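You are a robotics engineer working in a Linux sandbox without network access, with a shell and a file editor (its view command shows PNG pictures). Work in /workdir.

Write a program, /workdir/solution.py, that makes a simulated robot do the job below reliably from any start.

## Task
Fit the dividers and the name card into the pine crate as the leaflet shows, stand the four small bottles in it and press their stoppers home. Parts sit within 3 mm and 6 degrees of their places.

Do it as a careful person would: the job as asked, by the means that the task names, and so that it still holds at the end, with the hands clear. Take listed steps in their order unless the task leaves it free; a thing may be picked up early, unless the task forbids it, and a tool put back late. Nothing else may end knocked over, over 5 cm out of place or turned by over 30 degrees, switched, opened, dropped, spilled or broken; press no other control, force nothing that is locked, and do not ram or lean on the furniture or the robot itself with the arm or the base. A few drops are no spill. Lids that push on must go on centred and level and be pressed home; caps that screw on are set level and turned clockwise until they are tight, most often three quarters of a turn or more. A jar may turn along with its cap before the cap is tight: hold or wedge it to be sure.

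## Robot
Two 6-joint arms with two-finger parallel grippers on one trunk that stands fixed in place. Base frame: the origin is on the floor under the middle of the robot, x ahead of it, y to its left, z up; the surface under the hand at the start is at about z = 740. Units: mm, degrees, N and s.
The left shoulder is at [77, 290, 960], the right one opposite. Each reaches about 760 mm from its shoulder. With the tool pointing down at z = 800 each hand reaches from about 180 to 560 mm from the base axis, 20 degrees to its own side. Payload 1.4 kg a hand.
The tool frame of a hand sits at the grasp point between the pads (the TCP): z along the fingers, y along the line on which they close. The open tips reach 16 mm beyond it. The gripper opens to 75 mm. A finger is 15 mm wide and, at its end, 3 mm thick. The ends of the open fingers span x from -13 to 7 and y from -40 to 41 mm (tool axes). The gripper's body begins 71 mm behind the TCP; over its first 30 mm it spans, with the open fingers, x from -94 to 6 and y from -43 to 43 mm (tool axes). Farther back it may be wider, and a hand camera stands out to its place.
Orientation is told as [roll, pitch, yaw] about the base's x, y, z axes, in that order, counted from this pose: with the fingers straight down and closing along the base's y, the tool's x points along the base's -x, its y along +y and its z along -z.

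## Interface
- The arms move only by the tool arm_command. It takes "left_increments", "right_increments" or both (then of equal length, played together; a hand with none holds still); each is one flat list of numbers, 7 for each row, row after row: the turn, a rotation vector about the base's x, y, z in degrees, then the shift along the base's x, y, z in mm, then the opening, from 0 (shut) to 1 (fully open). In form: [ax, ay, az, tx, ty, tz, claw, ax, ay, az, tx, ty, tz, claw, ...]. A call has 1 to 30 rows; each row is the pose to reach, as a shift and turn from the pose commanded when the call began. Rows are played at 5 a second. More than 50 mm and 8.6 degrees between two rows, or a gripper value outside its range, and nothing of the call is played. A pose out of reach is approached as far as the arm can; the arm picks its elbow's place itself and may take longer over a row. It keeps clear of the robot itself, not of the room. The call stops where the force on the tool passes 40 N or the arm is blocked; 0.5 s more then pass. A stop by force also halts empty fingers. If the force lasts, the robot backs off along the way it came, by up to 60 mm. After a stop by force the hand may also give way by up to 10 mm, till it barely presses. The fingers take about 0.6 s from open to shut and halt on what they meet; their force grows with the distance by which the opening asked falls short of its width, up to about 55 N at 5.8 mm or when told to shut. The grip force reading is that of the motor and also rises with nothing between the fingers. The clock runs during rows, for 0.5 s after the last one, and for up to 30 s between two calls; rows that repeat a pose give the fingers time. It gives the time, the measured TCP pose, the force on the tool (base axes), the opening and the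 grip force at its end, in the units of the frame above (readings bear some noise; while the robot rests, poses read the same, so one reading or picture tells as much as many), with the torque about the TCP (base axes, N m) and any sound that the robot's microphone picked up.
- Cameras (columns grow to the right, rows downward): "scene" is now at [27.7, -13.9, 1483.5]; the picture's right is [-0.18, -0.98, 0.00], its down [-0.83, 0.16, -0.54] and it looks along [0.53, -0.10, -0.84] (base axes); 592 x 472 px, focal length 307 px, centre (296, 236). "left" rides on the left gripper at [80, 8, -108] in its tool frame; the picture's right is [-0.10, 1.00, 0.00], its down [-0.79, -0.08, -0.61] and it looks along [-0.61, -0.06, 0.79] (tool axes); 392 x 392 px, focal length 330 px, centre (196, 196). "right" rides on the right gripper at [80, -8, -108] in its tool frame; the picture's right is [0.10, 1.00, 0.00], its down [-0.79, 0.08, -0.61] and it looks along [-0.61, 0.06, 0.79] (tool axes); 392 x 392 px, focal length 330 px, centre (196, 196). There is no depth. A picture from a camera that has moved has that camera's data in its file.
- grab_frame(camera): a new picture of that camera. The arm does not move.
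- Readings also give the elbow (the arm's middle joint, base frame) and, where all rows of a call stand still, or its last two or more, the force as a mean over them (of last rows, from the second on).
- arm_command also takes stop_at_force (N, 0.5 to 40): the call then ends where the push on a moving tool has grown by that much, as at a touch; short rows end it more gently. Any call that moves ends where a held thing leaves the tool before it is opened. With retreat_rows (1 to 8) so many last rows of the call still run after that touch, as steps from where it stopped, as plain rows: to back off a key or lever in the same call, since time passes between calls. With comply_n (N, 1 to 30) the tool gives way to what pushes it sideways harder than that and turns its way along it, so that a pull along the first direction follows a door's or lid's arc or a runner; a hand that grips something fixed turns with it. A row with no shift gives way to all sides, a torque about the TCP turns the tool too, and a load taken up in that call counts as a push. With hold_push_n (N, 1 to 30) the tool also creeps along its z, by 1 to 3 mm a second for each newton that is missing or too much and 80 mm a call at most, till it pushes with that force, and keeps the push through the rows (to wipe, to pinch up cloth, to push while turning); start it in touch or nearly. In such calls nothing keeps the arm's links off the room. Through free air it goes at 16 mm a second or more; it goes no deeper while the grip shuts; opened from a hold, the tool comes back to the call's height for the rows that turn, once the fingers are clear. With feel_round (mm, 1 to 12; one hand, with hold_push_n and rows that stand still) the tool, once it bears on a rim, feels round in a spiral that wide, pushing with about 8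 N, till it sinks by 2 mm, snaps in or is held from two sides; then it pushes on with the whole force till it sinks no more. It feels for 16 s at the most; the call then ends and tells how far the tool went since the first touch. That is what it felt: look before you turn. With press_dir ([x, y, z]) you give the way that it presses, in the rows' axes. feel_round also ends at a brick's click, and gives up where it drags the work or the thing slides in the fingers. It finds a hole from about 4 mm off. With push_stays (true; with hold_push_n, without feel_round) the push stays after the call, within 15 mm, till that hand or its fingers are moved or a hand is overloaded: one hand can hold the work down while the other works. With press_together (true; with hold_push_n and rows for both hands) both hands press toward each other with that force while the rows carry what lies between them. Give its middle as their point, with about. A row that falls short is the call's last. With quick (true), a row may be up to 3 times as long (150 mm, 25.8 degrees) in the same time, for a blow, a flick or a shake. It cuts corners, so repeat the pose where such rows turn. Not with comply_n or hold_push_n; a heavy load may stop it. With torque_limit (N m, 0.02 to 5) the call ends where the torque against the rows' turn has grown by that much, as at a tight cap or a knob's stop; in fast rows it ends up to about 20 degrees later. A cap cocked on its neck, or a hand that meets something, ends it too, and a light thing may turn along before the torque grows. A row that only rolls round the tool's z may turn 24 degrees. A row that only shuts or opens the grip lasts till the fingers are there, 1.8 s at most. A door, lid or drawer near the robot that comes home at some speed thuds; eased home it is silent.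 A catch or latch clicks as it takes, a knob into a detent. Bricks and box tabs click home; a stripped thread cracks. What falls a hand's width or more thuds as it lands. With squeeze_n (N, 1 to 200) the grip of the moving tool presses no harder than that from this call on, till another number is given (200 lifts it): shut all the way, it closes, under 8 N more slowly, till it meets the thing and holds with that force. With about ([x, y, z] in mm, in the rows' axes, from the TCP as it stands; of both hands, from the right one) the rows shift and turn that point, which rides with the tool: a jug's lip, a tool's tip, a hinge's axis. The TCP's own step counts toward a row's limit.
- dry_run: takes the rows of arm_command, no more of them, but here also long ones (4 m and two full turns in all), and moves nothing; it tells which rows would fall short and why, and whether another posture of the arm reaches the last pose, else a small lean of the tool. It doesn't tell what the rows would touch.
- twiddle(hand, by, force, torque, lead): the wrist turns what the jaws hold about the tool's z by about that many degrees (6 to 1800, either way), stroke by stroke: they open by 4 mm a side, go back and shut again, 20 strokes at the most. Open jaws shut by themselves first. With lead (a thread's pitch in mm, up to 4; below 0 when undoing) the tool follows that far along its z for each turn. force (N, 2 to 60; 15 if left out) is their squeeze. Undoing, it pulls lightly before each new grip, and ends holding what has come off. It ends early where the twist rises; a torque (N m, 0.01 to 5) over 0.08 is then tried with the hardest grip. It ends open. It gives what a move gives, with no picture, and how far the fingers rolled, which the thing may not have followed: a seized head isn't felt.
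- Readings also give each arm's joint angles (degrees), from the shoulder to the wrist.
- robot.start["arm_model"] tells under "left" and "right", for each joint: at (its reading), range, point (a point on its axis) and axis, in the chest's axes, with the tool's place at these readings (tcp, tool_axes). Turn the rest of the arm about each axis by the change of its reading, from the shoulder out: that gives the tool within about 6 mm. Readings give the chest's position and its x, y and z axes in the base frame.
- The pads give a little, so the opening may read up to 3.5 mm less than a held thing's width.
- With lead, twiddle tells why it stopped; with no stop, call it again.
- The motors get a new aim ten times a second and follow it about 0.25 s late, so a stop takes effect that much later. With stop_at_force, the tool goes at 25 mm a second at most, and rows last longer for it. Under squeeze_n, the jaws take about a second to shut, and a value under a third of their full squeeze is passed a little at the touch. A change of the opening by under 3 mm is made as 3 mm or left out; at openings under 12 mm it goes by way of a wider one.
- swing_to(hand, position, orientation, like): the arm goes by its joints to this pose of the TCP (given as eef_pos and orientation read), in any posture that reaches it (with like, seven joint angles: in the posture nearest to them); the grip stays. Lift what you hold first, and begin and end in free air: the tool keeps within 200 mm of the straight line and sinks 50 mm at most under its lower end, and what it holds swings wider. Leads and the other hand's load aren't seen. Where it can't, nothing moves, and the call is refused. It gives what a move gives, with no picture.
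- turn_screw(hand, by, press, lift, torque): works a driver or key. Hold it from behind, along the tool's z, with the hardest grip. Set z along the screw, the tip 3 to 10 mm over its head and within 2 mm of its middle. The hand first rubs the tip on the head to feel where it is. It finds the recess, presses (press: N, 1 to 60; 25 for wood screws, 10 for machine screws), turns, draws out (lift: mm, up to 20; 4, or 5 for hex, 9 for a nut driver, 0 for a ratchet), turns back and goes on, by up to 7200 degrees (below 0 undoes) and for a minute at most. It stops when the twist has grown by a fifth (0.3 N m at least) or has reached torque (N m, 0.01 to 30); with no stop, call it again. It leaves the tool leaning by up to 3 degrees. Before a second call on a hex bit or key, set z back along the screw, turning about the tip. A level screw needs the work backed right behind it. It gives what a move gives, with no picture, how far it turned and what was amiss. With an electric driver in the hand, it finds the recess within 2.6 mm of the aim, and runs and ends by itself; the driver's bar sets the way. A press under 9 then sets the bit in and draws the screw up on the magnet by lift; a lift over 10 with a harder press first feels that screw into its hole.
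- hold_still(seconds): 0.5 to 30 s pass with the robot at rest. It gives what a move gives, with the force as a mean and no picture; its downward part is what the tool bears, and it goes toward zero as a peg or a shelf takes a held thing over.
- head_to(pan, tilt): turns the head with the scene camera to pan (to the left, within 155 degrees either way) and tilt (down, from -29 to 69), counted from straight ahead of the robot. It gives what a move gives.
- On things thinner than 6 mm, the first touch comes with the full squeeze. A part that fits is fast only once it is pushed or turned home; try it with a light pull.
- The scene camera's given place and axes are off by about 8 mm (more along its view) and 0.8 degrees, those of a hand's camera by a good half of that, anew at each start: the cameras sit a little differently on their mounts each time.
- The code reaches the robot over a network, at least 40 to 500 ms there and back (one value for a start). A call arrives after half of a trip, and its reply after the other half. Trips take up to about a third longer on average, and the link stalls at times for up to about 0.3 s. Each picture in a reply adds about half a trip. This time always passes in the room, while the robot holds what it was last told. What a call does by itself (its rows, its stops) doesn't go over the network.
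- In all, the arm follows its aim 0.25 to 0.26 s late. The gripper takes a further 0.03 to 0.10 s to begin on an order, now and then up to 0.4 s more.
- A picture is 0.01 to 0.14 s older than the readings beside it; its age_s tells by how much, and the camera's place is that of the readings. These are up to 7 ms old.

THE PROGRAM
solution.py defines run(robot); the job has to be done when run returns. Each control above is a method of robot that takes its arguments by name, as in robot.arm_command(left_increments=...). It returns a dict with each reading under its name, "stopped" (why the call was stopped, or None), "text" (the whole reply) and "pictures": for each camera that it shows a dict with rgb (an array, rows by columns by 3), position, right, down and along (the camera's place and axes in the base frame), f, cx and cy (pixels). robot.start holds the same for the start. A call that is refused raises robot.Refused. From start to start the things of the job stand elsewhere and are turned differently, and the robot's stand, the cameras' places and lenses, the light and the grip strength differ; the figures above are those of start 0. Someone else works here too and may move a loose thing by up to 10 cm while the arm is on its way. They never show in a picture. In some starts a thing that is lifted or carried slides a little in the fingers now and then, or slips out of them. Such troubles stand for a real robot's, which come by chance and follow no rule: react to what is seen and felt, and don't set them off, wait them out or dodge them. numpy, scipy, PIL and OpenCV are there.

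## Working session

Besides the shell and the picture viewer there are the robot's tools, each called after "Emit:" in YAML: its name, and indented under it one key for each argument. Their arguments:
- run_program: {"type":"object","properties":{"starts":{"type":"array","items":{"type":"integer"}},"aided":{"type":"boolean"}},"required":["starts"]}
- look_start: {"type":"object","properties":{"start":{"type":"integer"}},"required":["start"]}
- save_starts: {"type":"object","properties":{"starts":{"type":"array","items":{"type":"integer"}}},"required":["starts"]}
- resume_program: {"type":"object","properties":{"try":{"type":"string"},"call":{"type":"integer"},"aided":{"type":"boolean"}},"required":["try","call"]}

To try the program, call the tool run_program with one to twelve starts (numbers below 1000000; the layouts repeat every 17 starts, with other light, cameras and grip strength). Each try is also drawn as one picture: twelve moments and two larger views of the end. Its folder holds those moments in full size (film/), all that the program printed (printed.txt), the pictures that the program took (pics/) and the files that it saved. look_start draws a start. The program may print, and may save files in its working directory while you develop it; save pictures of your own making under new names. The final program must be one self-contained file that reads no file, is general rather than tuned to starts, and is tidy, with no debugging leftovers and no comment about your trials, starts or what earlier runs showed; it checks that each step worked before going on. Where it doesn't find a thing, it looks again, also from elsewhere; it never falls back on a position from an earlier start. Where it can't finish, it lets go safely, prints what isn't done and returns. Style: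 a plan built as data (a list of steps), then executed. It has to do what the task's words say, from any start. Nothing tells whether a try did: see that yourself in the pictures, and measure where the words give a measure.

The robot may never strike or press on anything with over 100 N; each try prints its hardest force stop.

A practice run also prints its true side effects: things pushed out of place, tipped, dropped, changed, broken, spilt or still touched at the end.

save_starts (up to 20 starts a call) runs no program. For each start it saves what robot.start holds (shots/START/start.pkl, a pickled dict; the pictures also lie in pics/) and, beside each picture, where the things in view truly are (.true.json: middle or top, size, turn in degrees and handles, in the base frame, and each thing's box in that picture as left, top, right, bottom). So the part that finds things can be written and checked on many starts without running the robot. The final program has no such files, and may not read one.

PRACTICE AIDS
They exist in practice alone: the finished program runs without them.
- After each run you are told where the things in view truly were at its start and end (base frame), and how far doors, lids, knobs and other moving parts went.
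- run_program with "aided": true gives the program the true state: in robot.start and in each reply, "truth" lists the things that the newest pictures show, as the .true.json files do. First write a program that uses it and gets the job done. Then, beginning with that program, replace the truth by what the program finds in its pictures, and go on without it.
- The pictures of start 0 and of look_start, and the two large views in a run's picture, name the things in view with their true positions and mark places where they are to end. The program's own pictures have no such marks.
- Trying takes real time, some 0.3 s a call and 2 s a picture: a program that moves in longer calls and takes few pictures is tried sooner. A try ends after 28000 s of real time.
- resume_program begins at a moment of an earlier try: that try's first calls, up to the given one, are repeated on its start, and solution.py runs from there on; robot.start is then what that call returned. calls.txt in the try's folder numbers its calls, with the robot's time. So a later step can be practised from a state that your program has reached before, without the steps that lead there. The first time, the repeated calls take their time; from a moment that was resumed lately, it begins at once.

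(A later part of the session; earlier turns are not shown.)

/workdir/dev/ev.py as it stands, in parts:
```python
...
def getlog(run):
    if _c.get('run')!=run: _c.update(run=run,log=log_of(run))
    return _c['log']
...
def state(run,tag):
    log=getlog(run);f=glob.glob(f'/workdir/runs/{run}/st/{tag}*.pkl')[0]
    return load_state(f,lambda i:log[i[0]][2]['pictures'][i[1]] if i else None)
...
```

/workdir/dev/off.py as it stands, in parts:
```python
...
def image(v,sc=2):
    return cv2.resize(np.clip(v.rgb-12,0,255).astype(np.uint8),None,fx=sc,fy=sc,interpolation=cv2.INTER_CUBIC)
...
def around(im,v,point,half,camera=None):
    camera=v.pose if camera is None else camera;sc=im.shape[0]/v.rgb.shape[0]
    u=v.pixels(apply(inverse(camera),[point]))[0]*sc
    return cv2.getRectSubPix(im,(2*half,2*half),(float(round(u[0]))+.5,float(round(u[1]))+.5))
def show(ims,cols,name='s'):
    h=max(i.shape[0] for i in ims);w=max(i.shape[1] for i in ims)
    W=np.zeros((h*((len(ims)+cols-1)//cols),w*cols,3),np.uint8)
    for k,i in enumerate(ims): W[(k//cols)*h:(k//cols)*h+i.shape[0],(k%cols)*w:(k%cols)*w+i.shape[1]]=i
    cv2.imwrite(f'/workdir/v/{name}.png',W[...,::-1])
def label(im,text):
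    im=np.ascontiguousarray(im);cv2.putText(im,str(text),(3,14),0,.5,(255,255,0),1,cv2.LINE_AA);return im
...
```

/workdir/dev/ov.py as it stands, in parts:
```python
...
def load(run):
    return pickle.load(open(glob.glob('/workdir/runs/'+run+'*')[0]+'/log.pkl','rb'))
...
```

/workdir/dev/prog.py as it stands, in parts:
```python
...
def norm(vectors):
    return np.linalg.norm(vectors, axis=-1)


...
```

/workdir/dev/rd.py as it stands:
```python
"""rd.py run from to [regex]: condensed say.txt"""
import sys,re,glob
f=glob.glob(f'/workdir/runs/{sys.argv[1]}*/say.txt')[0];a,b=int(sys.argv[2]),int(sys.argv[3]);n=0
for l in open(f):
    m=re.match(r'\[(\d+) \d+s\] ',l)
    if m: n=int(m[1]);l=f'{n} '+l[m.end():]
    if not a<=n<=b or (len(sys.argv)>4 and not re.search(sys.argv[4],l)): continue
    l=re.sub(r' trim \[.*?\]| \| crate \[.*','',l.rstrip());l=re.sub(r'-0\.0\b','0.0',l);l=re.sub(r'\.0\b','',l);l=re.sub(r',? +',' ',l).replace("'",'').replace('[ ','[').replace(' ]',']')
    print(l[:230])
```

```bash
cd /workdir; python3 dev/rd.py 011_start77 0 371 'plan|survey|TROUBLE|updated|HEARD|STOPP|=====' | cut -c1-220 | head -60
```

```text
0 ===== map the table and calibrate the hands
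6 survey None [(array([492. -284. 749.]) 0 0.95) (array([290. -306. 749.]) 0 0.94) (array([280. 30. 740.]) 0 0.85) (array([490. -386. 765.]) 90 0.62)]
6 survey None [(array([270. -374. 740.]) 0 1) (array([324. -129. 748.]) 0 1) (array([484. -101. 749.]) 0 0.98) (array([260. 63. 740.]) 0 0.81)]
27 ===== fit the long divider
27 plan long divider [421. 272. 786.] 0 left tilt 0 [-0. 31. 69.] lean 0 score 39 direct
39 survey None [(array([290. -306. 749.]) 0 0.95) (array([492. -284. 749.]) 0 0.94) (array([280. 30. 750.]) 0 0.83) (array([476. -388. 766.]) 90 0.59)]
58 ===== fit the short divider
58 plan short divider [511. 271. 786.] 0 left tilt 10 [-0. -29. 69.] lean 0 score 32 direct
68 survey None [(array([282. 30. 741.]) 0 0.88) (array([289. -306. 749.]) 0 0.65) (array([471. -280. 774.]) 90 0.57)]
68 updated bottle 102
85 ===== fit the name card
85 plan name card [341. 272. 775.] 0 left tilt 0 [-0. 13. 51.] lean 0 score 27 direct
95 survey None [(array([289. -305. 749.]) 0 0.94) (array([282. 30. 741.]) 0 0.85)]
111 ===== have all stoppers within reach
114 survey None [(array([270. -374. 740.]) 0 1) (array([324. -129. 749.]) 0 1) (array([483. -102. 749.]) 0 0.99) (array([260. 64. 740.]) 0 0.72) (array([454. -399. 740.]) 0 0.71) (array([266. -280. 740.]) 0 0.59) (array(
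117 survey left []
119 survey right [(array([480. -104. 751.]) 0 0.89)]
119 updated stopper 5
121 survey right [(array([537. -11. 749.]) 0 0.91) (array([485. -102. 749.]) 0 0.9)]
121 updated stopper 6
121 plan stopper [537. -12. 764.] 0 left tilt 25 0 lean 0 score 14 (array([356. -198. 749.]) 0)
140 ===== stand the back left bottle in the crate
140 plan bottle [280. 30. 835.] 0 left tilt 35 [-2. 0. 180.] lean 0 score 39 direct
151 survey None [(array([290. -306. 749.]) 0 0.94) (array([581. -378. 766.]) 90 0.64)]
151 updated bottle 59
179 ===== stand the back right bottle in the crate
179 plan bottle [290. -306. 844.] 0 right tilt 35 [-2. 0. 180.] lean 0 score 40 direct
189 survey None []
252 ===== stand the front left bottle in the crate
252 plan bottle [546. -466. 766.] 90 right tilt 55 [-4. 0. 81.] lean 90 score 17 (array([551. -245. 749.]) 0)
254 TROUBLE the bottle is not where it was seen
254 ===== stand the front left bottle in the crate
258 survey None [(array([580. -383. 766.]) 90 0.62) (array([618. -409. 766.]) 90 0.5)]
258 survey None [(array([270. -374. 739.]) 0 1) (array([357. -197. 748.]) 0 1) (array([324. -129. 748.]) 0 1) (array([483. -102. 749.]) 0 0.98) (array([630. -434. 741.]) 0 0.7) (array([517. -429. 739.]) 0 0.68)]
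258 plan bottle [544. -471. 766.] 90 right tilt 55 [-4. 0. 81.] lean 90 score 17 (array([551. -245. 749.]) 0)
268 survey None []
278 plan bottle [553. -246. 844.] 0 right tilt 40 [-2. 0. 180.] lean 0 score 35 direct
281 TROUBLE the bottle is not where it was seen
281 ===== stand the front left bottle in the crate
283 survey None [(array([549. -228. 749.]) 0 0.91)]
283 survey None [(array([270. -374. 740.]) 0 1) (array([357. -197. 748.]) 0 1) (array([324. -129. 748.]) 0 1) (array([483. -102. 749.]) 0 0.98) (array([220. -358. 740.]) 0 0.63) (array([627. -411. 739.]) 0 0.55)]
283 plan bottle [549. -228. 844.] 0 right tilt 40 [-2. 0. 180.] lean 0 score 35 direct
292 survey None []
360 ===== stand the front right bottle in the crate
360 TROUBLE found no part that could be brought there
360 ===== stand the front right bottle in the crate
364 survey None [(array([620. -408. 766.]) 90 0.52)]
364 survey None [(array([270. -374. 740.]) 0 1) (array([357. -197. 748.]) 0 1) (array([324. -129. 748.]) 0 1) (array([483. -102. 749.]) 0 0.99) (array([631. -415. 740.]) 0 0.63)]
364 TROUBLE found no part that could be brought there
364 ===== stand the front right bottle in the crate
365 survey None [(array([619. -411. 766.]) 90 0.49)]
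365 survey None [(array([270. -374. 740.]) 0 1) (array([357. -197. 749.]) 0 1) (array([324. -129. 748.]) 0 1) (array([484. -102. 748.]) 0 0.99) (array([630. -416. 739.]) 0 0.64) (array([221. -360. 740.]) 0 0.56)]
365 TROUBLE found no part that could be brought there
365 ===== stand the front right bottle in the crate
366 survey None []
366 survey None [(array([270. -374. 739.]) 0 1) (array([357. -197. 748.]) 0 1) (array([324. -129. 748.]) 0 1) (array([484. -101. 749.]) 0 0.98) (array([262. -351. 739.]) 0 0.73) (array([629. -414. 740.]) 0 0.65)]
366 TROUBLE found no part that could be brought there
366 ===== stand the front right bottle in the crate
367 survey None [(array([621. -409. 766.]) 90 0.5)]
367 survey None [(array([270. -374. 739.]) 0 1) (array([357. -197. 748.]) 0 1) (array([324. -129. 748.]) 0 1) (array([483. -102. 749.]) 0 0.98) (array([602. 40. 741.]) 0 0.6) (array([632. -417. 740.]) 0 0.6)]
```

View /workdir/runs/011_start77/film.png

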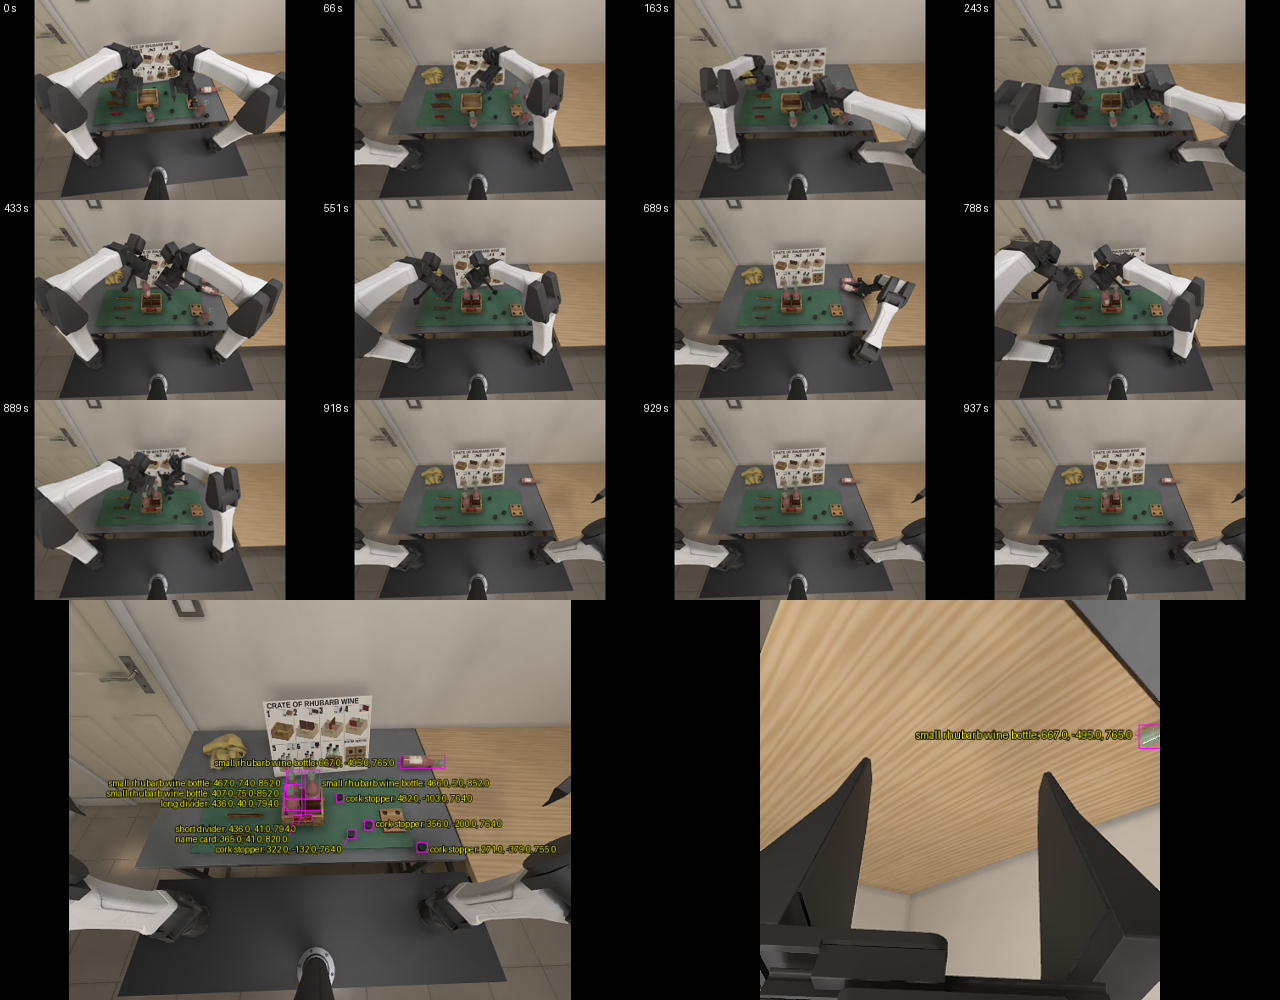

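```bash
cd /workdir/dev; cat ev.py | head -40; cat > t40.py <<'E'
"""t40.py run key: truth changes of things over time"""
import sys,pickle,glob,numpy as np
f=open(glob.glob(f'/workdir/runs/{sys.argv[1]}*/log.pkl')[0],'rb');n=-1;seen=[]
while True:
    try: name,k,o=pickle.load(f)
    except EOFError: break
    n+=1
    for t in o.get('truth') or []:
        if sys.argv[2] in t['name'] and 'centre' in t and 'crate' not in t['name'] and 'block' not in t['name']:
            c=np.array(t['centre'])
            if c[2]<(850 if 'bottle' in t['name'] else 770) and all(np.linalg.norm(c-s)>4 for s in seen):
                seen.append(c);print(n,name,k.get('camera'),'%.0fs'%o.get('time_s',-1),c,t['tilt'],t['yaw'])
E
python3 t40.py 011_start77 'wine bottle'
```

```text
"""offline re-run of saved gauge calls, against the truth"""
from off import *
import prog,os,re
_c={}
def getlog(run):
    if _c.get('run')!=run: _c.update(run=run,log=log_of(run))
    return _c['log']
def base_of(run):
    return int(os.path.basename(sorted(glob.glob(f'/workdir/runs/{run}/st/*_step.pkl'))[0])[:3]) if getlog(run)[0][2].get('time_s',0)>1 else 0
def state(run,tag):
    log=getlog(run);f=glob.glob(f'/workdir/runs/{run}/st/{tag}*.pkl')[0]
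    return load_state(f,lambda i:log[i[0]][2]['pictures'][i[1]] if i else None)
def tags(run,kind='gauge'): return sorted((os.path.basename(f)[:-4] for f in glob.glob(f'/workdir/runs/{run}/st/*_{kind}.pkl')),key=lambda t:int(t.split('_')[0]))
def origin(run):
    if _c.get('o',(None,))[0]!=run:
        _c['o']=(run,next(np.array(t['centre'])+(5,0,-35) for n,k,o in getlog(run) for t in o.get('truth') or [] if 'bottle crate' in t['name']))
    return _c['o'][1]
def truth_at(run,n):
    log=getlog(run);T=[];n-=base_of(run)
    while log[n][0]=='grab_frame': T+=[t for t in log[n][2]['truth'] if 'centre' in t];n-=1
    return T
def middle(job,thing):
    top=max(s.pose[2,3]+s.half[2] for s in thing.shape.solids)
    return apply(inverse(job.crate.pose)@thing.pose,[(0,0,top/2)])[0]
def error(run,n,job,thing):
    key={'bottle':'wine bottle'}.get(thing.name,thing.name);m=middle(job,thing);o=origin(run)
    T=[t for t in truth_at(run,n) if key in t['name']]
    if not T: return None,None
    t=min(T,key=lambda t:norm(t['centre']-o-m))
    return (m-(t['centre']-o),t) if norm(t['centre']-o-m)<25 else (None,None)
if __name__=='__main__':
  for run in sys.argv[2:]:
    line='';last=None
    for tag in tags(run):
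        job,views,subjects,reach,hands=state(run,tag);n=int(tag.split('_')[0]);th=list(subjects)[0]
        if not hands or not re.search(sys.argv[1],th.name): continue
        if last is not None and n-last>15 and th in [a.held for a in job.arms]: line+='\n'
        last=n;ok=job.gauge(views,subjects,reach,hands);e,t=error(run,n,job,th)
        line+=f' {n}'+('' if ok else '!')+(':?' if e is None else ':(%.1f %.1f %.1f)'%tuple(e))+('' if e is None or th.name!='stopper' or th in [a.held for a in job.arms] else 'z%d'%t['centre'][2])
    print(run,'\n'+line)
0 start None 0s [ 291. -310.  844.] 0 -89.0
0 start None 0s [278.  27. 844.] 0 -29.0
0 start None 0s [ 490. -482.  765.] 90 179.0
0 start None 0s [ 491. -285.  844.] 0 111.0
123 arm_command None 348s [ 631. -492.  765.] 90 176.0
123 arm_command None 348s [ 539. -463.  765.] 90 151.0
124 arm_command None 352s [ 667. -495.  765.] 90 176.0
124 arm_command None 352s [ 549. -469.  765.] 90 151.0
266 arm_command None 688s [ 546. -463.  790.] 90 146.0
272 arm_command None 705s [ 546. -246.  847.] 10 -44.0
274 arm_command None 710s [ 550. -247.  847.] 10 -45.0
277 arm_command None 716s [ 551. -232.  845.] 2 -45.0
278 arm_command None 718s [ 547. -230.  844.] 0 -37.0
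```

```bash
cd /workdir; python3 dev/rd.py 011_start77 108 142 | cut -c1-260; sed -n 112,128p runs/011_start77/calls.txt | cut -c1-200; cd dev; cat off.py; python3 - <<'E'
from ev import *
np.set_printoptions(precision=0,suppress=True,linewidth=200)
log=getlog('011_start77')
for n in range(112,126):
    name,k,o=log[n]
    print(n,name,[a for a in k if 'incr' in a], len(list(k.values())[0])//7 if name=='arm_command' else '',o.get('left_eef_pos'),o.get('right_eef_pos'),o.get('right_joint angles'),o.get('heard'),[ (t['centre'],t['tilt']) for t in o.get('truth') or [] if 'wine' in t['name'] and t['centre'][0]>400])
E
```

```text
111 gauge [name card crate] n [[35 53] [80 148]] sup [0.79 0.95] x [[-0.1 -0.1 0.1 -0.6 -0.6 -0.3] [0 0 0 0 -0.2 0.1] [-0.2 0.4 0 0 0.8 -1.1]]
111 truth name card [-70. 1. 71.] tilt 0 yaw -90 | err [-0.4 -0. -0.8] lean 0.5 yaw -0.1
111 ===== have all stoppers within reach
114 survey None [(array([270. -374. 740.]) 0 1) (array([324. -129. 749.]) 0 1) (array([483. -102. 749.]) 0 0.99) (array([260. 64. 740.]) 0 0.72) (array([454. -399. 740.]) 0 0.71) (array([266. -280. 740.]) 0 0.59) (array([220. -358
114 look left 246 1 [-95. -94. 224.]
117 survey left []
117 look right 27 1 [-121. -140. 137.]
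119 survey right [(array([480. -104. 751.]) 0 0.89)]
119 updated stopper 5
119 look right 18 1 [-16. -233. 99.]
121 survey right [(array([537. -11. 749.]) 0 0.91) (array([485. -102. 749.]) 0 0.9)]
121 updated stopper 6
121 plan stopper [537. -12. 764.] 0 left tilt 25 0 lean 0 score 14 (array([356. -198. 749.]) 0)
125 gauge [stopper] n [[0]] sup [0.] x [[0 0 0 0 0 0]]
125 truth stopper [98. -54. 15.] tilt 0 yaw -117 | err [0.2 0.9 0.1] lean 0.1 yaw 0.5
127 gauge [stopper] n [[0 0]] sup [0.] x [[0 0 0 0 0 0]]
127 truth stopper [98. -54. 15.] tilt 0 yaw -117 | err [0.2 0.9 0.1] lean 0.1 yaw 0.5
129 closed 27.7 lag [0.72 -0.3 0.69] off [-0.12 0.2 0.22 1.06 0.4 0.28]
130 lifted 27.7 [-1.67 1.29 -4.87]
131 gauge [stopper] n [[11]] sup [0.37] x [[0 -0.4 0 0.6 0 0.7]]
131 truth stopper [96. -51. 39.] tilt 1 yaw -117 | err [2.2 -2.1 -23.9] lean 0.1 yaw 0.5
133 gauge [stopper] n [[40]] sup [0.98] x [[-0.1 -0.8 0 0.8 -0.1 0.6]]
133 truth stopper [-78. -239. 50.] tilt 1 yaw -176 | err [-2.2 -1.5 1.4] lean 1.4 yaw -58.8
135 down lag [0.41 0.78 -1.84]
136 down lag [1.65 0.04 1.6]
137 down lag [1.9 -1.82 4.4]
137 release lag [1.9 -1.82 4.4]
140 ===== stand the back left bottle in the crate
140 plan bottle [280. 30. 835.] 0 left tilt 35 [-2. 0. 180.] lean 0 score 39 direct
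112 299.4 s arm_command
113 306.1 s arm_command
114 306.4 s grab_frame
115 309.9 s arm_command
116 316.0 s arm_command
117 316.3 s grab_frame
118 325.8 s arm_command
119 326.0 s grab_frame
120 336.1 s arm_command
121 336.5 s grab_frame
122 341.6 s arm_command
123 347.8 s arm_command
124 352.1 s arm_command
125 352.4 s grab_frame
126 356.7 s arm_command
127 357.0 s grab_frame
128 361.0 s arm_command
# offline access to logged runs
import sys,pickle,glob,time
sys.path.insert(0,'/workdir/dev')
from prog import *
import prog
np.set_printoptions(precision=2,suppress=True,linewidth=200)
def log_of(name):
    if isinstance(name,int): name=f'00[78]_start{name}'
    f=open(glob.glob(f'/workdir/runs/{name}/log.pkl')[0],'rb');log=[pickle.load(f)]
    if isinstance(log[0],list): return log[0]
    while True:
        try: log.append(pickle.load(f))
        except Exception: return log
class Still:
    """a robot that only hands out logged pictures"""
    Refused=RuntimeError
    def __init__(s,log): s.start=log[0][2];s.cur=None
    def grab_frame(s,camera): return s.cur
def replay(name):
    """gives rig, and list of (index, camera, view)"""
    log=log_of(name);rob=Still(log);rig=Rig(rob);views=[];truth={}
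    for i,(n,k,o) in enumerate(log):
        if 'left_eef_pos' in o: [a.read(o) for a in rig.arms]
        for t in o.get('truth') or []:
            if 'centre' in t: truth[t['name'],tuple(t['centre'])]=t
        if n=='grab_frame':
            rob.cur=o;c=k['camera']
            v=rig.overview() if c=='scene' else rig.view(rig.arms[c=='right'])
            v.index=i;v.cam=c;v.raw=o['pictures'][c];views.append(v)
    return rig,views,list(truth.values())
def truth_things(truth):
    for t in truth:
        if t['name']=='long divider': B=np.array(t['centre'][:2])+[20,-230]
    board=shift(*B,749);things=[Thing('crate',CRATE,board.copy())]
    for n,s,xy in RACKS: things.append(Thing(n,s,board@shift(*xy)))
    for t in truth:
        c=t.get('centre')
        if 'wine bottle' in t['name']: things.append(Thing('bottle',BOTTLE,shift(*c)@spin('x',90*(t['tilt']>45))@shift(z=-95),3))
        if 'stopper' in t['name']: things.append(Thing('stopper',STOPPER,shift(*c)@spin('x',t['tilt'])@shift(z=-15.5),3))
    return board,things
def image(v,sc=2):
    return cv2.resize(np.clip(v.rgb-12,0,255).astype(np.uint8),None,fx=sc,fy=sc,interpolation=cv2.INTER_CUBIC)
def mark(im,v,shape,pose,camera=None,col=(0,255,255),screens=None):
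    camera=v.pose if camera is None else camera;sc=im.shape[0]/v.rgb.shape[0]
    T=inverse(camera)@pose;o=shape.outline(place_of(inverse(T)))
    P=o.points
    S=Solids((screens or [])+[Solid(pose@s.pose,s.half,s.round) for s in shape.opaque])
    keep=~S.hide(place_of(camera),apply(pose,P+.3*unit(o.outward)))
    for u in v.pixels(apply(T,P[keep]))*sc:
        if abs(u).max()<1e4: cv2.circle(im,(int(u[0]*8-4),int(u[1]*8-4)),5,col,-1,cv2.LINE_AA,3)
    return im
def around(im,v,point,half,camera=None):
    camera=v.pose if camera is None else camera;sc=im.shape[0]/v.rgb.shape[0]
    u=v.pixels(apply(inverse(camera),[point]))[0]*sc
    return cv2.getRectSubPix(im,(2*half,2*half),(float(round(u[0]))+.5,float(round(u[1]))+.5))
def show(ims,cols,name='s'):
    h=max(i.shape[0] for i in ims);w=max(i.shape[1] for i in ims)
    W=np.zeros((h*((len(ims)+cols-1)//cols),w*cols,3),np.uint8)
    for k,i in enumerate(ims): W[(k//cols)*h:(k//cols)*h+i.shape[0],(k%cols)*w:(k%cols)*w+i.shape[1]]=i
    cv2.imwrite(f'/workdir/v/{name}.png',W[...,::-1])
def label(im,text):
    im=np.ascontiguousarray(im);cv2.putText(im,str(text),(3,14),0,.5,(255,255,0),1,cv2.LINE_AA);return im
SH={'crate':CRATE,'long divider':LONG_DIVIDER,'short divider':SHORT_DIVIDER,'name card':CARD,'bottle':BOTTLE,'stopper':STOPPER}
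def cal(s):
    rig,V,board,T=pickle.load(open(f'/tmp/cal{s}.pkl','rb'))
    for v in V: w=View(v.raw,v.pose);v.rgb,v.tints,v.picture=w.rgb,w.tints,v.raw
    rig.room.things=things=[Thing(n,SH[n],p) for n,p in T]
    return rig,V,board,things
def jac(base,q):
    F=joint_frames(base,q);J=np.zeros((6,6))
    for k,(_,n) in enumerate(LINKS):
        a=F[k][:3,'xyz'.index(n)];J[:3,k]=a;J[3:,k]=np.cross(a,place_of(F[6])-place_of(F[k]))/1000
    return J
def commands(log):
    """(index, side, commanded angles, read angles, joint torques from the wrench, reply)"""
    A={h:Arm(h,log[0][2]) for h in ('left','right')};out=[]
    for i,(n,k,o) in enumerate(log):
        if n!='arm_command': continue
        for h,a in A.items():
            if h+'_increments' in k:
                r=np.reshape(k[h+'_increments'],(-1,7));a.aim=moved(a.aim,r[-1,:6]);a.read(o)
                if o['stopped']: a.aim=a.reading;continue
                tau=jac(a.base,a.angles).T@np.r_[o[h+'_wrist_torque'],o[h+'_wrist_force']]
                out.append((i,h,joint_angles(a.base,a.aim),a.angles,tau,o))
    return out
112 arm_command ['left_increments'] 29 [229.5, 539.7, 1084.1] [289.7, -110.3, 952.6] [36.2, -22.1, 0.0, 136.1, 24.4, 78.9, -19.5] None [([491.0, -285.0, 844.0], 0)]
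113 arm_command ['right_increments'] 29 [229.2, 539.7, 1084.0] [227.5, -539.5, 1085.1] [-55.0, -0.2, 0.0, 80.2, 79.7, 90.1, 0.1] None [([491.0, -285.0, 844.0], 0)]
114 grab_frame []  None None None None [([490.0, -482.0, 765.0], 90), ([491.0, -285.0, 844.0], 0)]
115 arm_command ['left_increments'] 4 [228.2, 540.0, 1084.2] [227.5, -539.5, 1085.1] [-55.0, -0.2, 0.0, 80.1, 79.7, 90.2, 0.1] None [([490.0, -482.0, 765.0], 90), ([491.0, -285.0, 844.0], 0)]
116 arm_command ['left_increments'] 27 [502.5, 46.3, 915.9] [227.5, -539.6, 1085.2] [-55.0, -0.2, 0.0, 80.1, 79.7, 90.1, 0.1] None [([490.0, -482.0, 765.0], 90), ([491.0, -285.0, 844.0], 0)]
117 grab_frame []  None None None None [([490.0, -482.0, 765.0], 90), ([491.0, -285.0, 844.0], 0)]
118 arm_command ['right_increments'] 30 [502.7, 46.2, 915.8] [307.2, -72.0, 850.7] [34.9, 8.6, 0.0, 129.3, 15.6, 75.8, 6.4] None [([490.0, -482.0, 765.0], 90), ([491.0, -285.0, 844.0], 0)]
119 grab_frame []  None None None None [([490.0, -482.0, 765.0], 90), ([491.0, -285.0, 844.0], 0)]
120 arm_command ['right_increments'] 28 [502.8, 46.1, 915.8] [540.2, -115.8, 829.8] [14.1, 49.7, 0.0, 70.5, 42.8, 55.8, -60.5] None [([490.0, -482.0, 765.0], 90), ([491.0, -287.0, 844.0], 1)]
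121 grab_frame []  None None None None [([490.0, -482.0, 765.0], 90), ([492.0, -287.0, 844.0], 1)]
122 arm_command ['left_increments'] 4 [503.3, 46.4, 915.5] [539.9, -115.6, 829.7] [14.1, 49.7, 0.0, 70.5, 42.8, 55.7, -60.5] None [([490.0, -482.0, 765.0], 90), ([491.0, -286.0, 844.0], 0)]
123 arm_command ['right_increments'] 24 [503.3, 46.4, 915.4] [228.9, -541.7, 1083.8] [-55.1, 0.4, 0.0, 79.9, 79.5, 89.8, -0.7] None [([631.0, -492.0, 765.0], 90), ([539.0, -463.0, 765.0], 90)]
124 arm_command ['left_increments'] 17 [500.8, -29.4, 848.1] [228.8, -541.6, 1083.8] [-55.1, 0.4, 0.0, 79.9, 79.5, 89.8, -0.6] None [([667.0, -495.0, 765.0], 90), ([549.0, -469.0, 765.0], 90)]
125 grab_frame []  None None None None [([667.0, -495.0, 765.0], 90), ([549.0, -469.0, 765.0], 90)]
```

```bash
cd /workdir; python3 dev/rd.py 011_start69 0 900 'survey None.*(740|739|748|749)|survey (l|r)|TROUBLE|updated|plan stop' | grep -v '844\|835' | cut -c1-250 | awk 'NR<4 || $1>430' | head -40
```

```text
5 survey None [(array([593. -274. 749.]) 0 0.93) (array([647. 4. 749.]) 0 0.91) (array([612. -194. 748.]) 0 0.9) (array([410. 65. 749.]) 0 0.88)]
5 survey None [(array([404. -399. 740.]) 0 1) (array([387. -162. 749.]) 0 1) (array([497. -102. 749.]) 0 1) (array([314. -97. 740.]) 0 0.56)]
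37 survey None [(array([593. -274. 749.]) 0 0.94) (array([647. 4. 749.]) 0 0.92) (array([409. 65. 749.]) 0 0.91) (array([612. -194. 748.]) 0 0.9)]
463 plan stopper [404. -399. 755.] 0 right tilt 45 [-6. 0. 30.] lean 0 score 30 direct
503 survey None [(array([313. 79. 740.]) 0 0.66)]
505 survey left [(array([296. -29. 750.]) 77 0.64)]
508 survey left []
511 survey right []
513 survey right []
515 survey right []
517 survey right []
519 survey right [(array([294. -492. 751.]) 77 0.9)]
519 plan stopper [309. -492. 755.] 77 right tilt 50 [-7. 0. 30.] lean 77 score 26 direct
522 survey right []
522 TROUBLE the stopper is not where it was seen
525 survey None [(array([672. 99. 749.]) 0 0.72) (array([736. 386. 740.]) 0 0.56)]
526 survey None [(array([672. 99. 749.]) 0 0.67)]
529 survey right []
531 survey left []
533 survey right []
536 survey right []
538 survey right []
540 survey right []
542 survey right []
545 survey left []
548 survey left []
550 survey right []
552 survey right []
554 survey right []
556 survey right []
558 survey right []
558 TROUBLE found no part that could be brought there
561 survey None [(array([672. 99. 749.]) 0 0.72)]
562 survey None [(array([672. 99. 749.]) 0 0.72) (array([741. 94. 740.]) 0 0.55)]
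564 survey left []
566 survey right []
568 survey right []
571 survey right []
573 survey right []
575 survey right []
```

```bash
cd /workdir; for s in 68 72 74; do echo == $s; python3 dev/rd.py 011_start$s 0 900 | grep -B5 -A6 'TROUBLE' | cut -c1-220; done
```

```text
== 68
293 closed 25.9 lag [-0.2 -0.51 1.18] off [0.01 -0.02 0.01 0.54 0.4 1.13]
294 lifted 25.9 [-0.82 -0.34 -1.73]
295 gauge [bottle] n [[86]] sup [0.9] x [[-0.1 0.4 0.1 -0.4 -0.1 1.3]]
295 truth bottle [131. -109. 121.] tilt 0 yaw -83 | err [1.1 -1.4 0.5] lean 0.5 yaw 19.8
296 survey None []
297 TROUBLE no free way for the right arm
297 ===== stand the front left bottle in the crate
299 gauge [bottle] n [[75]] sup [0.78] x [[-0.3 -0.8 0.4 0 -0.4 0.2]]
299 truth bottle [-8. -236. 121.] tilt 0 yaw -93 | err [3. -1.9 1.2] lean 0.9 yaw 9.5
301 down lag [0.67 1.27 0.63]
302 down lag [1.23 0.61 1.02]
303 down lag [1.47 1.21 3.92]
--
527 plan stopper [578. -265. 764.] 0 right tilt 35 [-5. 0. 31.] lean 0 score 31 direct
530 gauge [stopper] n [[4]] sup [0.06] x [[0 0 0 -4.1 1.3 -1.8]]
530 truth stopper [113. -239. 15.] tilt 93 yaw 174 | err [-16. -63.7 -0.2] lean 0 yaw -0.3
530 survey right [(array([566. -342. 749.]) 0 0.83)]
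530 updated stopper 4
530 TROUBLE the stopper is not where it was seen
530 ===== put in the stopper of the back right bottle
533 survey None []
533 survey None [(array([569. -339. 748.]) 0 0.98) (array([487. -331. 749.]) 0 0.96)]
533 plan stopper [487. -331. 764.] 0 right tilt 40 [-6. 0. 31.] lean 0 score 30 direct
535 gauge [stopper] n [[49]] sup [0.83] x [[-0.1 -0.1 0 -1 -1.4 -1.5]]
535 truth stopper [3. -369. 15.] tilt 0 yaw -140 | err [1.5 -1.6 -1.3] lean 0.1 yaw -0.3
== 72
393 plan stopper [306. 11. 755.] 0 left tilt 25 [-4. 0. 32.] lean 0 score 29 direct
396 gauge [stopper] n [[33]] sup [0.49] x [[0 0.1 0 3.5 9.7 -5.3]]
396 truth stopper [-175. -133. 4.] tilt 75 yaw 149 | err [-5.7 10.9 -3.] lean 0.1 yaw 0.3
396 survey left [(array([338. -134. 747.]) 0 0.9) (array([329. 9. 748.]) 74 0.63)]
396 updated stopper 7
396 TROUBLE the stopper is not where it was seen
396 ===== put in the stopper of the back left bottle
401 survey None []
401 survey None [(array([337. -128. 749.]) 0 1) (array([594. -174. 749.]) 0 0.98) (array([596. -11. 749.]) 0 0.96) (array([306. 11. 740.]) 0 0.87)]
401 plan stopper [338. -134. 762.] 0 left tilt 25 [-4. 0. 32.] lean 0 score 33 direct
404 gauge [stopper] n [[63]] sup [0.93] x [[-0.1 -0.2 0 -2.1 3.8 0.2]]
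404 truth stopper [-151. -272. 15.] tilt 0 yaw 63 | err [-2.8 -0.5 -1.5] lean 0.3 yaw 0.3
== 74
526 look right 339 1 [-105. -41. 193.]
528 survey right [(array([512. -278. 770.]) 180 0.93)]
528 plan stopper [512. -278. 754.] 180 right tilt 135 [-6. 0. 0.] lean 180 score 19 (array([373. -19. 768.]) 95)
531 gauge [stopper] n [[0]] sup [0.] x [[0 0 0 0 0 0]]
531 survey right [(array([414. -258. 773.]) 180 0.89)]
531 TROUBLE the stopper is not where it was seen
531 ===== put in the stopper of the front right bottle
534 survey None []
534 survey None [(array([686. 303. 740.]) 0 0.72) (array([683. 215. 740.]) 0 0.67)]
534 plan stopper [414. -258. 758.] 180 right tilt 135 [-6. 0. 0.] lean 180 score 21 (array([373. -19. 768.]) 95)
536 gauge [stopper] n [[57]] sup [0.9] x [[-0.3 0.2 0 0.3 1.3 2.1]]
538 gauge [stopper] n [[41 56]] sup [0.74] x [[-0.4 0.5 0 0.4 -0.7 0.3]]
```

```bash
cd /workdir/dev; python3 t40.py 011_start68 stopper | head; python3 - <<'E'
from ev import *
run='011_start69';log=getlog(run)
job,view,shapes=state(run,'503_survey')
im=image(view,4);a=around(im,view,(440,-330,760),200)
ims=[a]
for n in (513,517,519):
    job,view,shapes=state(run,f'{n}_survey');ims.append(label(cv2.resize(image(view,1),(400,400)),n))
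show(ims,4)
print([ (t['name'],t.get('centre'),t.get('size')) for t in log[0][2]['truth'] if 'block' in t['name'] or 'board' in t['name']])
E
cd ..; python3 - <<'E'
import json,glob
for i in range(17):
    f=glob.glob(f'/workdir/shots/{i}/**/*scene*.true.json',recursive=True)
    if not f: continue
    T=json.load(open(f[0]));T=T if isinstance(T,list) else T.get('things',T)
    print(i,sorted({t['name'] for t in T})) if i==0 else 0
E
```

```text
0 start None 0s [ 454. -141.  764.] 0 -155.0
0 start None 0s [ 570. -337.  764.] 0 -75.0
0 start None 0s [ 488. -329.  764.] 0 -140.0
0 start None 0s [ 580. -263.  764.] 0 100.0
529 arm_command None 1134s [ 598. -202.  763.] 83 160.0
643 arm_command None 1433s [ 421. -124.  768.] 110 74.0
646 arm_command None 1438s [ 412. -118.  762.] 71 35.0
[]
0 ['cork stopper', 'green work board', 'long divider', 'name card', 'pine bottle crate', 'short divider', 'small rhubarb wine bottle']
```

View /workdir/v/s.png

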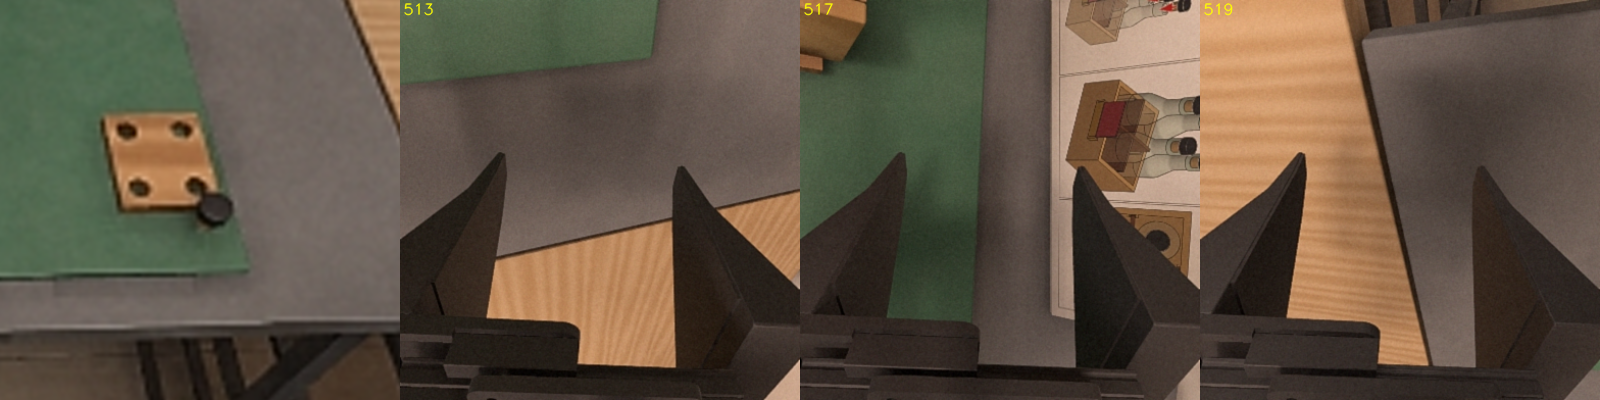

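```bash
cd /workdir; python3 dev/rd.py 011_start83 68 215 'aim|pass|land|RETRY|truth short|TROUB|release' | cut -c1-150 | head -90
```

```text
68 truth short divider [69. 231. 61.] tilt 5 yaw -94 | err [-0.6 2. -0.3] lean 5.1 yaw -3.6
73 truth short divider [0. 0. 132.] tilt 1 yaw -180 | err [-0.3 -0.1 -0.4] lean 0.4 yaw -89.6
78 truth short divider [0. 0. 122.] tilt 1 yaw 180 | err [-0.3 -1. 0.2] lean 0.4 yaw -90.2
78 aim [[0.7 -0.5 -1.4] [1 -0.5 -2.1]] lag [-0.32 -0.49 -1.16]
81 truth short divider [0. 1. 125.] tilt 1 yaw 180 | err [-0.6 -0.9 -0.3] lean 0.4 yaw -90
81 aim [[-0.2 -0.9 1] [-0.1 -0.9 0.3]] lag [-0.79 0.42 0.21]
82 pass lag [1.1 0.16 1.42]
83 pass lag [1.54 0.6 7.53]
83 RETRY the short divider caught on an edge
87 truth short divider [1. 0. 132.] tilt 1 yaw 179 | err [-0.8 -0.3 -0.4] lean 0.7 yaw -90.3
92 truth short divider [1. 1. 124.] tilt 1 yaw 180 | err [-0.4 -0.7 -0.3] lean 0.4 yaw -90.1
92 aim [[-0.4 0.3 0.1] [-0.3 0.3 -0.7]] lag [0.4 0.18 -0.46]
93 pass lag [0.17 -0.43 0.62]
94 pass lag [0.36 -0.19 7.21]
94 RETRY the short divider caught on an edge
98 truth short divider [2. 1. 133.] tilt 1 yaw 180 | err [-0.2 -0.6 0.4] lean 0.2 yaw -90.1
103 truth short divider [1. 1. 124.] tilt 1 yaw 180 | err [-0.6 -0.9 -0.4] lean 0.4 yaw -90.1
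103 aim [[-0.3 0.1 0.1] [-0.1 0.1 -0.8]] lag [0.26 0.44 -0.32]
104 pass lag [0.35 -0.01 1.54]
105 pass lag [0.91 0.11 7.1]
105 RETRY the short divider caught on an edge
106 TROUBLE the short divider caught on an edge
109 truth short divider [-1. 2. 132.] tilt 1 yaw 180 | err [-0.6 -0.8 -0.1] lean 1.3 yaw -90.1
113 truth short divider [1. 2. 131.] tilt 1 yaw 180 | err [-0.9 -0.9 -0.7] lean 0.8 yaw -90.1
117 truth short divider [1. 0. 126.] tilt 0 yaw 180 | err [-0.3 -0.4 -0.2] lean 0.5 yaw -90
117 aim [[0.4 0.3 2.4] [0.4 0.3 1.3]] lag [0.41 0.4 1.75]
118 pass lag [-0.28 -0.31 -0.29]
119 pass lag [0.21 0.5 6.4]
119 RETRY the short divider caught on an edge
123 truth short divider [0. 1. 130.] tilt 0 yaw 180 | err [-0.6 -0.3 0.] lean 0.5 yaw -90
126 truth short divider [1. 2. 124.] tilt 0 yaw 180 | err [-1. -0.5 -0.2] lean 0.4 yaw -90.1
126 aim [[-1.7 -0.2 0.1] [-1.5 -0.2 -0.5]] lag [-0.57 0.64 -0.36]
130 truth short divider [0. 0. 122.] tilt 0 yaw 180 | err [-0.5 -0.7 0.1] lean 0.3 yaw -90
130 aim [[0.7 -0.7 -1.6] [0.7 -0.7 -2.2]] lag [-0.54 -0.3 -1.87]
131 pass lag [0.14 -0.18 2.4]
132 pass lag [0.41 -0.32 6.67]
132 RETRY the short divider caught on an edge
136 truth short divider [1. 0. 132.] tilt 1 yaw 180 | err [-0.9 -0.4 -0.1] lean 0.5 yaw -90
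140 truth short divider [1. 0. 124.] tilt 1 yaw 180 | err [-1.3 -0.1 0.4] lean 0.6 yaw -90.1
140 aim [[-0.1 -0.6 0.9] [0.1 -0.6 -0.2]] lag [0.21 0.28 0.39]
141 pass lag [-0.17 -0.23 0.83]
142 pass lag [-0.03 0.46 7.15]
142 RETRY the short divider caught on an edge
143 TROUBLE the short divider caught on an edge
146 truth short divider [1. 1. 132.] tilt 1 yaw 180 | err [-0.7 -0.9 -0.2] lean 0.2 yaw -90.1
150 truth short divider [0. 1. 132.] tilt 1 yaw 180 | err [-0.8 -0.3 -0.7] lean 0.8 yaw -90.1
154 truth short divider [0. 0. 123.] tilt 0 yaw 180 | err [-0.4 -0.4 0.] lean 0.4 yaw -90
154 aim [[0.3 -0.7 -0.6] [0.4 -0.7 -1.4]] lag [-0.5 0.05 -1.1]
155 pass lag [0.01 -0.6 0.8]
156 pass lag [-0.48 -1.16 -0.52]
157 pass lag [-0.32 -0.22 -0.72]
158 land lag [-0.09 -0.92 0.49]
158 release lag [-0.09 -0.92 0.49]
163 truth short divider [0. 0. 45.] tilt 0 yaw 180 | err [-1.7 -0.3 -0.3] lean 0.1 yaw -90.1
180 aim [[-0.9 -1.9 2.6] [-0.4 -2 0.2]] lag [-0.06 0.24 0.82]
184 aim [[0 0.4 -2.3] [0.1 0.4 -2]] lag [0.43 -0.21 -1.41]
185 pass lag [1.5 -0.38 6.42]
185 RETRY the name card caught on an edge
192 aim [[-0.1 0.1 0.1] [-0.1 0.1 0]] lag [0.2 -0.23 0.63]
193 pass lag [0.11 0.43 1.1]
194 land lag [0.12 0.29 0.71]
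194 release lag [0.12 0.29 0.71]
```

```bash
cd /workdir; for s in 76 82; do echo == $s; python3 dev/rd.py 011_start$s 0 900 | grep -v '^[0-9]* gauge\|aim' | grep -B4 -A9 'TROUBLE' | cut -c1-170; done
```

```text
== 76
482 truth bottle [54. -342. 95.] tilt 0 yaw -30 | err [0.5 -3.4 -0.3] lean 0.2 yaw -0.1
484 truth bottle [54. -342. 95.] tilt 0 yaw -30 | err [0.3 -3. -0.3] lean 0.3 yaw -0.1
486 closed 25.8 lag [-0.33 -0.81 -0.05] off [-0.02 0.08 0.02 -0.18 0.83 0.14]
487 STOPPED stopped in row 8 (right hand): the held thing left the tool; the commanded pose is now the measured one
487 TROUBLE the right arm was stopped: stopped in row 8 (right hand): the held thing left the tool; the commanded pose is now the measured one
487 ===== stand the front right bottle in the crate
491 survey None [(array([591. -191. 748.]) 0 0.88)]
491 survey None [(array([525. -290. 739.]) 0 1) (array([426. -90. 749.]) 0 1) (array([406. -24. 749.]) 0 1) (array([607. -125. 749.]) 0 0.98)]
491 plan bottle [591. -191. 843.] 0 right tilt 50 [-2. 0. 180.] lean 0 score 37 direct
494 truth bottle [52. -341. 95.] tilt 0 yaw -28 | err [-0.4 -2. -0.3] lean 0.2 yaw -0.1
496 truth bottle [52. -341. 95.] tilt 0 yaw -28 | err [0.1 -2.2 -0.5] lean 0.3 yaw -0.1
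499 closed 25.5 lag [0.65 -0.26 -0.36] off [0.02 -0.06 -0.01 -0.02 0.31 -0.53]
500 STOPPED stopped in row 16 (right hand): the held thing left the tool; the commanded pose is now the measured one
500 TROUBLE the right arm was stopped: stopped in row 16 (right hand): the held thing left the tool; the commanded pose is now the measured one
500 ===== stand the front right bottle in the crate
502 survey None [(array([591. -191. 748.]) 0 0.86)]
502 survey None [(array([524. -291. 740.]) 0 1) (array([426. -90. 749.]) 0 1) (array([406. -24. 749.]) 0 1) (array([607. -125. 749.]) 0 0.99)]
502 plan bottle [591. -191. 843.] 0 right tilt 50 [-2. 0. 180.] lean 0 score 37 direct
505 truth bottle [51. -341. 95.] tilt 0 yaw -24 | err [0.9 -3.6 -0.2] lean 0.2 yaw -0.1
507 truth bottle [51. -341. 95.] tilt 0 yaw -24 | err [0.5 -3.7 -0.6] lean 1 yaw -0.1
509 closed 25.5 lag [-0.95 0.23 0.6] off [0.06 -0.04 -0.16 -0.22 -0.89 1.16]
510 lifted 25.5 [1.17 1.17 -0.58]
511 truth bottle [53. -341. 122.] tilt 0 yaw -24 | err [-0.5 -2.3 1.5] lean 1.1 yaw 9.8
== 82
120 truth bottle [127. -108. 95.] tilt 0 yaw -88 | err [-1.2 0.8 -0.4] lean 0.4 yaw -0.6
122 truth bottle [127. -108. 95.] tilt 0 yaw -88 | err [-0.6 1.1 -0.7] lean 0.6 yaw -0.6
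124 closed 25.6 lag [-0.17 -0.01 -0.64] off [-0.13 -0.19 0. -0.97 0.24 0.15]
125 STOPPED stopped in row 8 (right hand): the held thing left the tool; the commanded pose is now the measured one
125 TROUBLE the right arm was stopped: stopped in row 8 (right hand): the held thing left the tool; the commanded pose is now the measured one
125 ===== stand the back left bottle in the crate
128 survey None [(array([384. -325. 749.]) 0 0.93) (array([658. -256. 749.]) 0 0.89) (array([413. -449. 741.]) 0 0.89) (array([663. -118. 749.]) 0 0.79)]
128 survey None [(array([384. -260. 748.]) 0 1) (array([489. -248. 748.]) 0 0.98) (array([458. -155. 748.]) 0 0.98) (array([590. -293. 748.]) 0 0.97) (array([407. -408. 7
128 plan bottle [663. -118. 844.] 0 right tilt 50 [-2. 0. 180.] lean 0 score 39 direct
131 truth bottle [126. -103. 95.] tilt 0 yaw -88 | err [-0.7 -0.3 -0.6] lean 0.2 yaw -0.6
133 truth bottle [126. -103. 95.] tilt 0 yaw -88 | err [-1.9 -1.2 -0.] lean 0.1 yaw -0.6
135 closed 25.6 lag [-0.68 0.03 -2.28] off [0.13 -0.18 -0.03 -2.52 -0.6 -0.57]
136 lifted 25.6 [0.3 0.97 1.22]
137 truth bottle [126. -102. 126.] tilt 0 yaw -88 | err [1.7 -0.1 2.3] lean 1.8 yaw 19.5
--
271 truth bottle [-29. 35. 103.] tilt 0 yaw 38 | err [-0.3 0.1 -0.1] lean 0.1 yaw -0.6
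271 truth bottle [30. -34. 103.] tilt 0 yaw 134 | err [0.7 0.6 0.] lean 0.1 yaw -0.6
271 truth bottle [31. 36. 103.] tilt 0 yaw -78 | err [-0.6 0.6 -0.1] lean 0.1 yaw -0.6
271 ===== stand the front right bottle in the crate
271 TROUBLE found no part that could be brought there
271 ===== stand the front right bottle in the crate
275 survey None [(array([413. -449. 741.]) 0 0.87)]
275 updated bottle 99
275 survey None [(array([384. -260. 749.]) 0 1) (array([489. -248. 748.]) 0 0.98) (array([458. -155. 748.]) 0 0.98) (array([590. -293. 748.]) 0 0.97) (array([405. -407. 7
275 plan bottle [413. -449. 836.] 0 right tilt 35 [-2. 0. 180.] lean 0 score 39 direct
278 truth bottle [-126. -436. 86.] tilt 0 yaw 153 | err [2.4 -1.1 3.4] lean 0.2 yaw -0.6
280 truth bottle [-126. -436. 86.] tilt 0 yaw 153 | err [2.6 -2. 3.5] lean 0.6 yaw -0.6
282 closed 25.9 lag [-0.53 0.28 -0.63] off [-0.06 -0.33 -0.1 -1.7 -0.09 0.4]
283 lifted 25.9 [0.99 0.55 -1.23]
```

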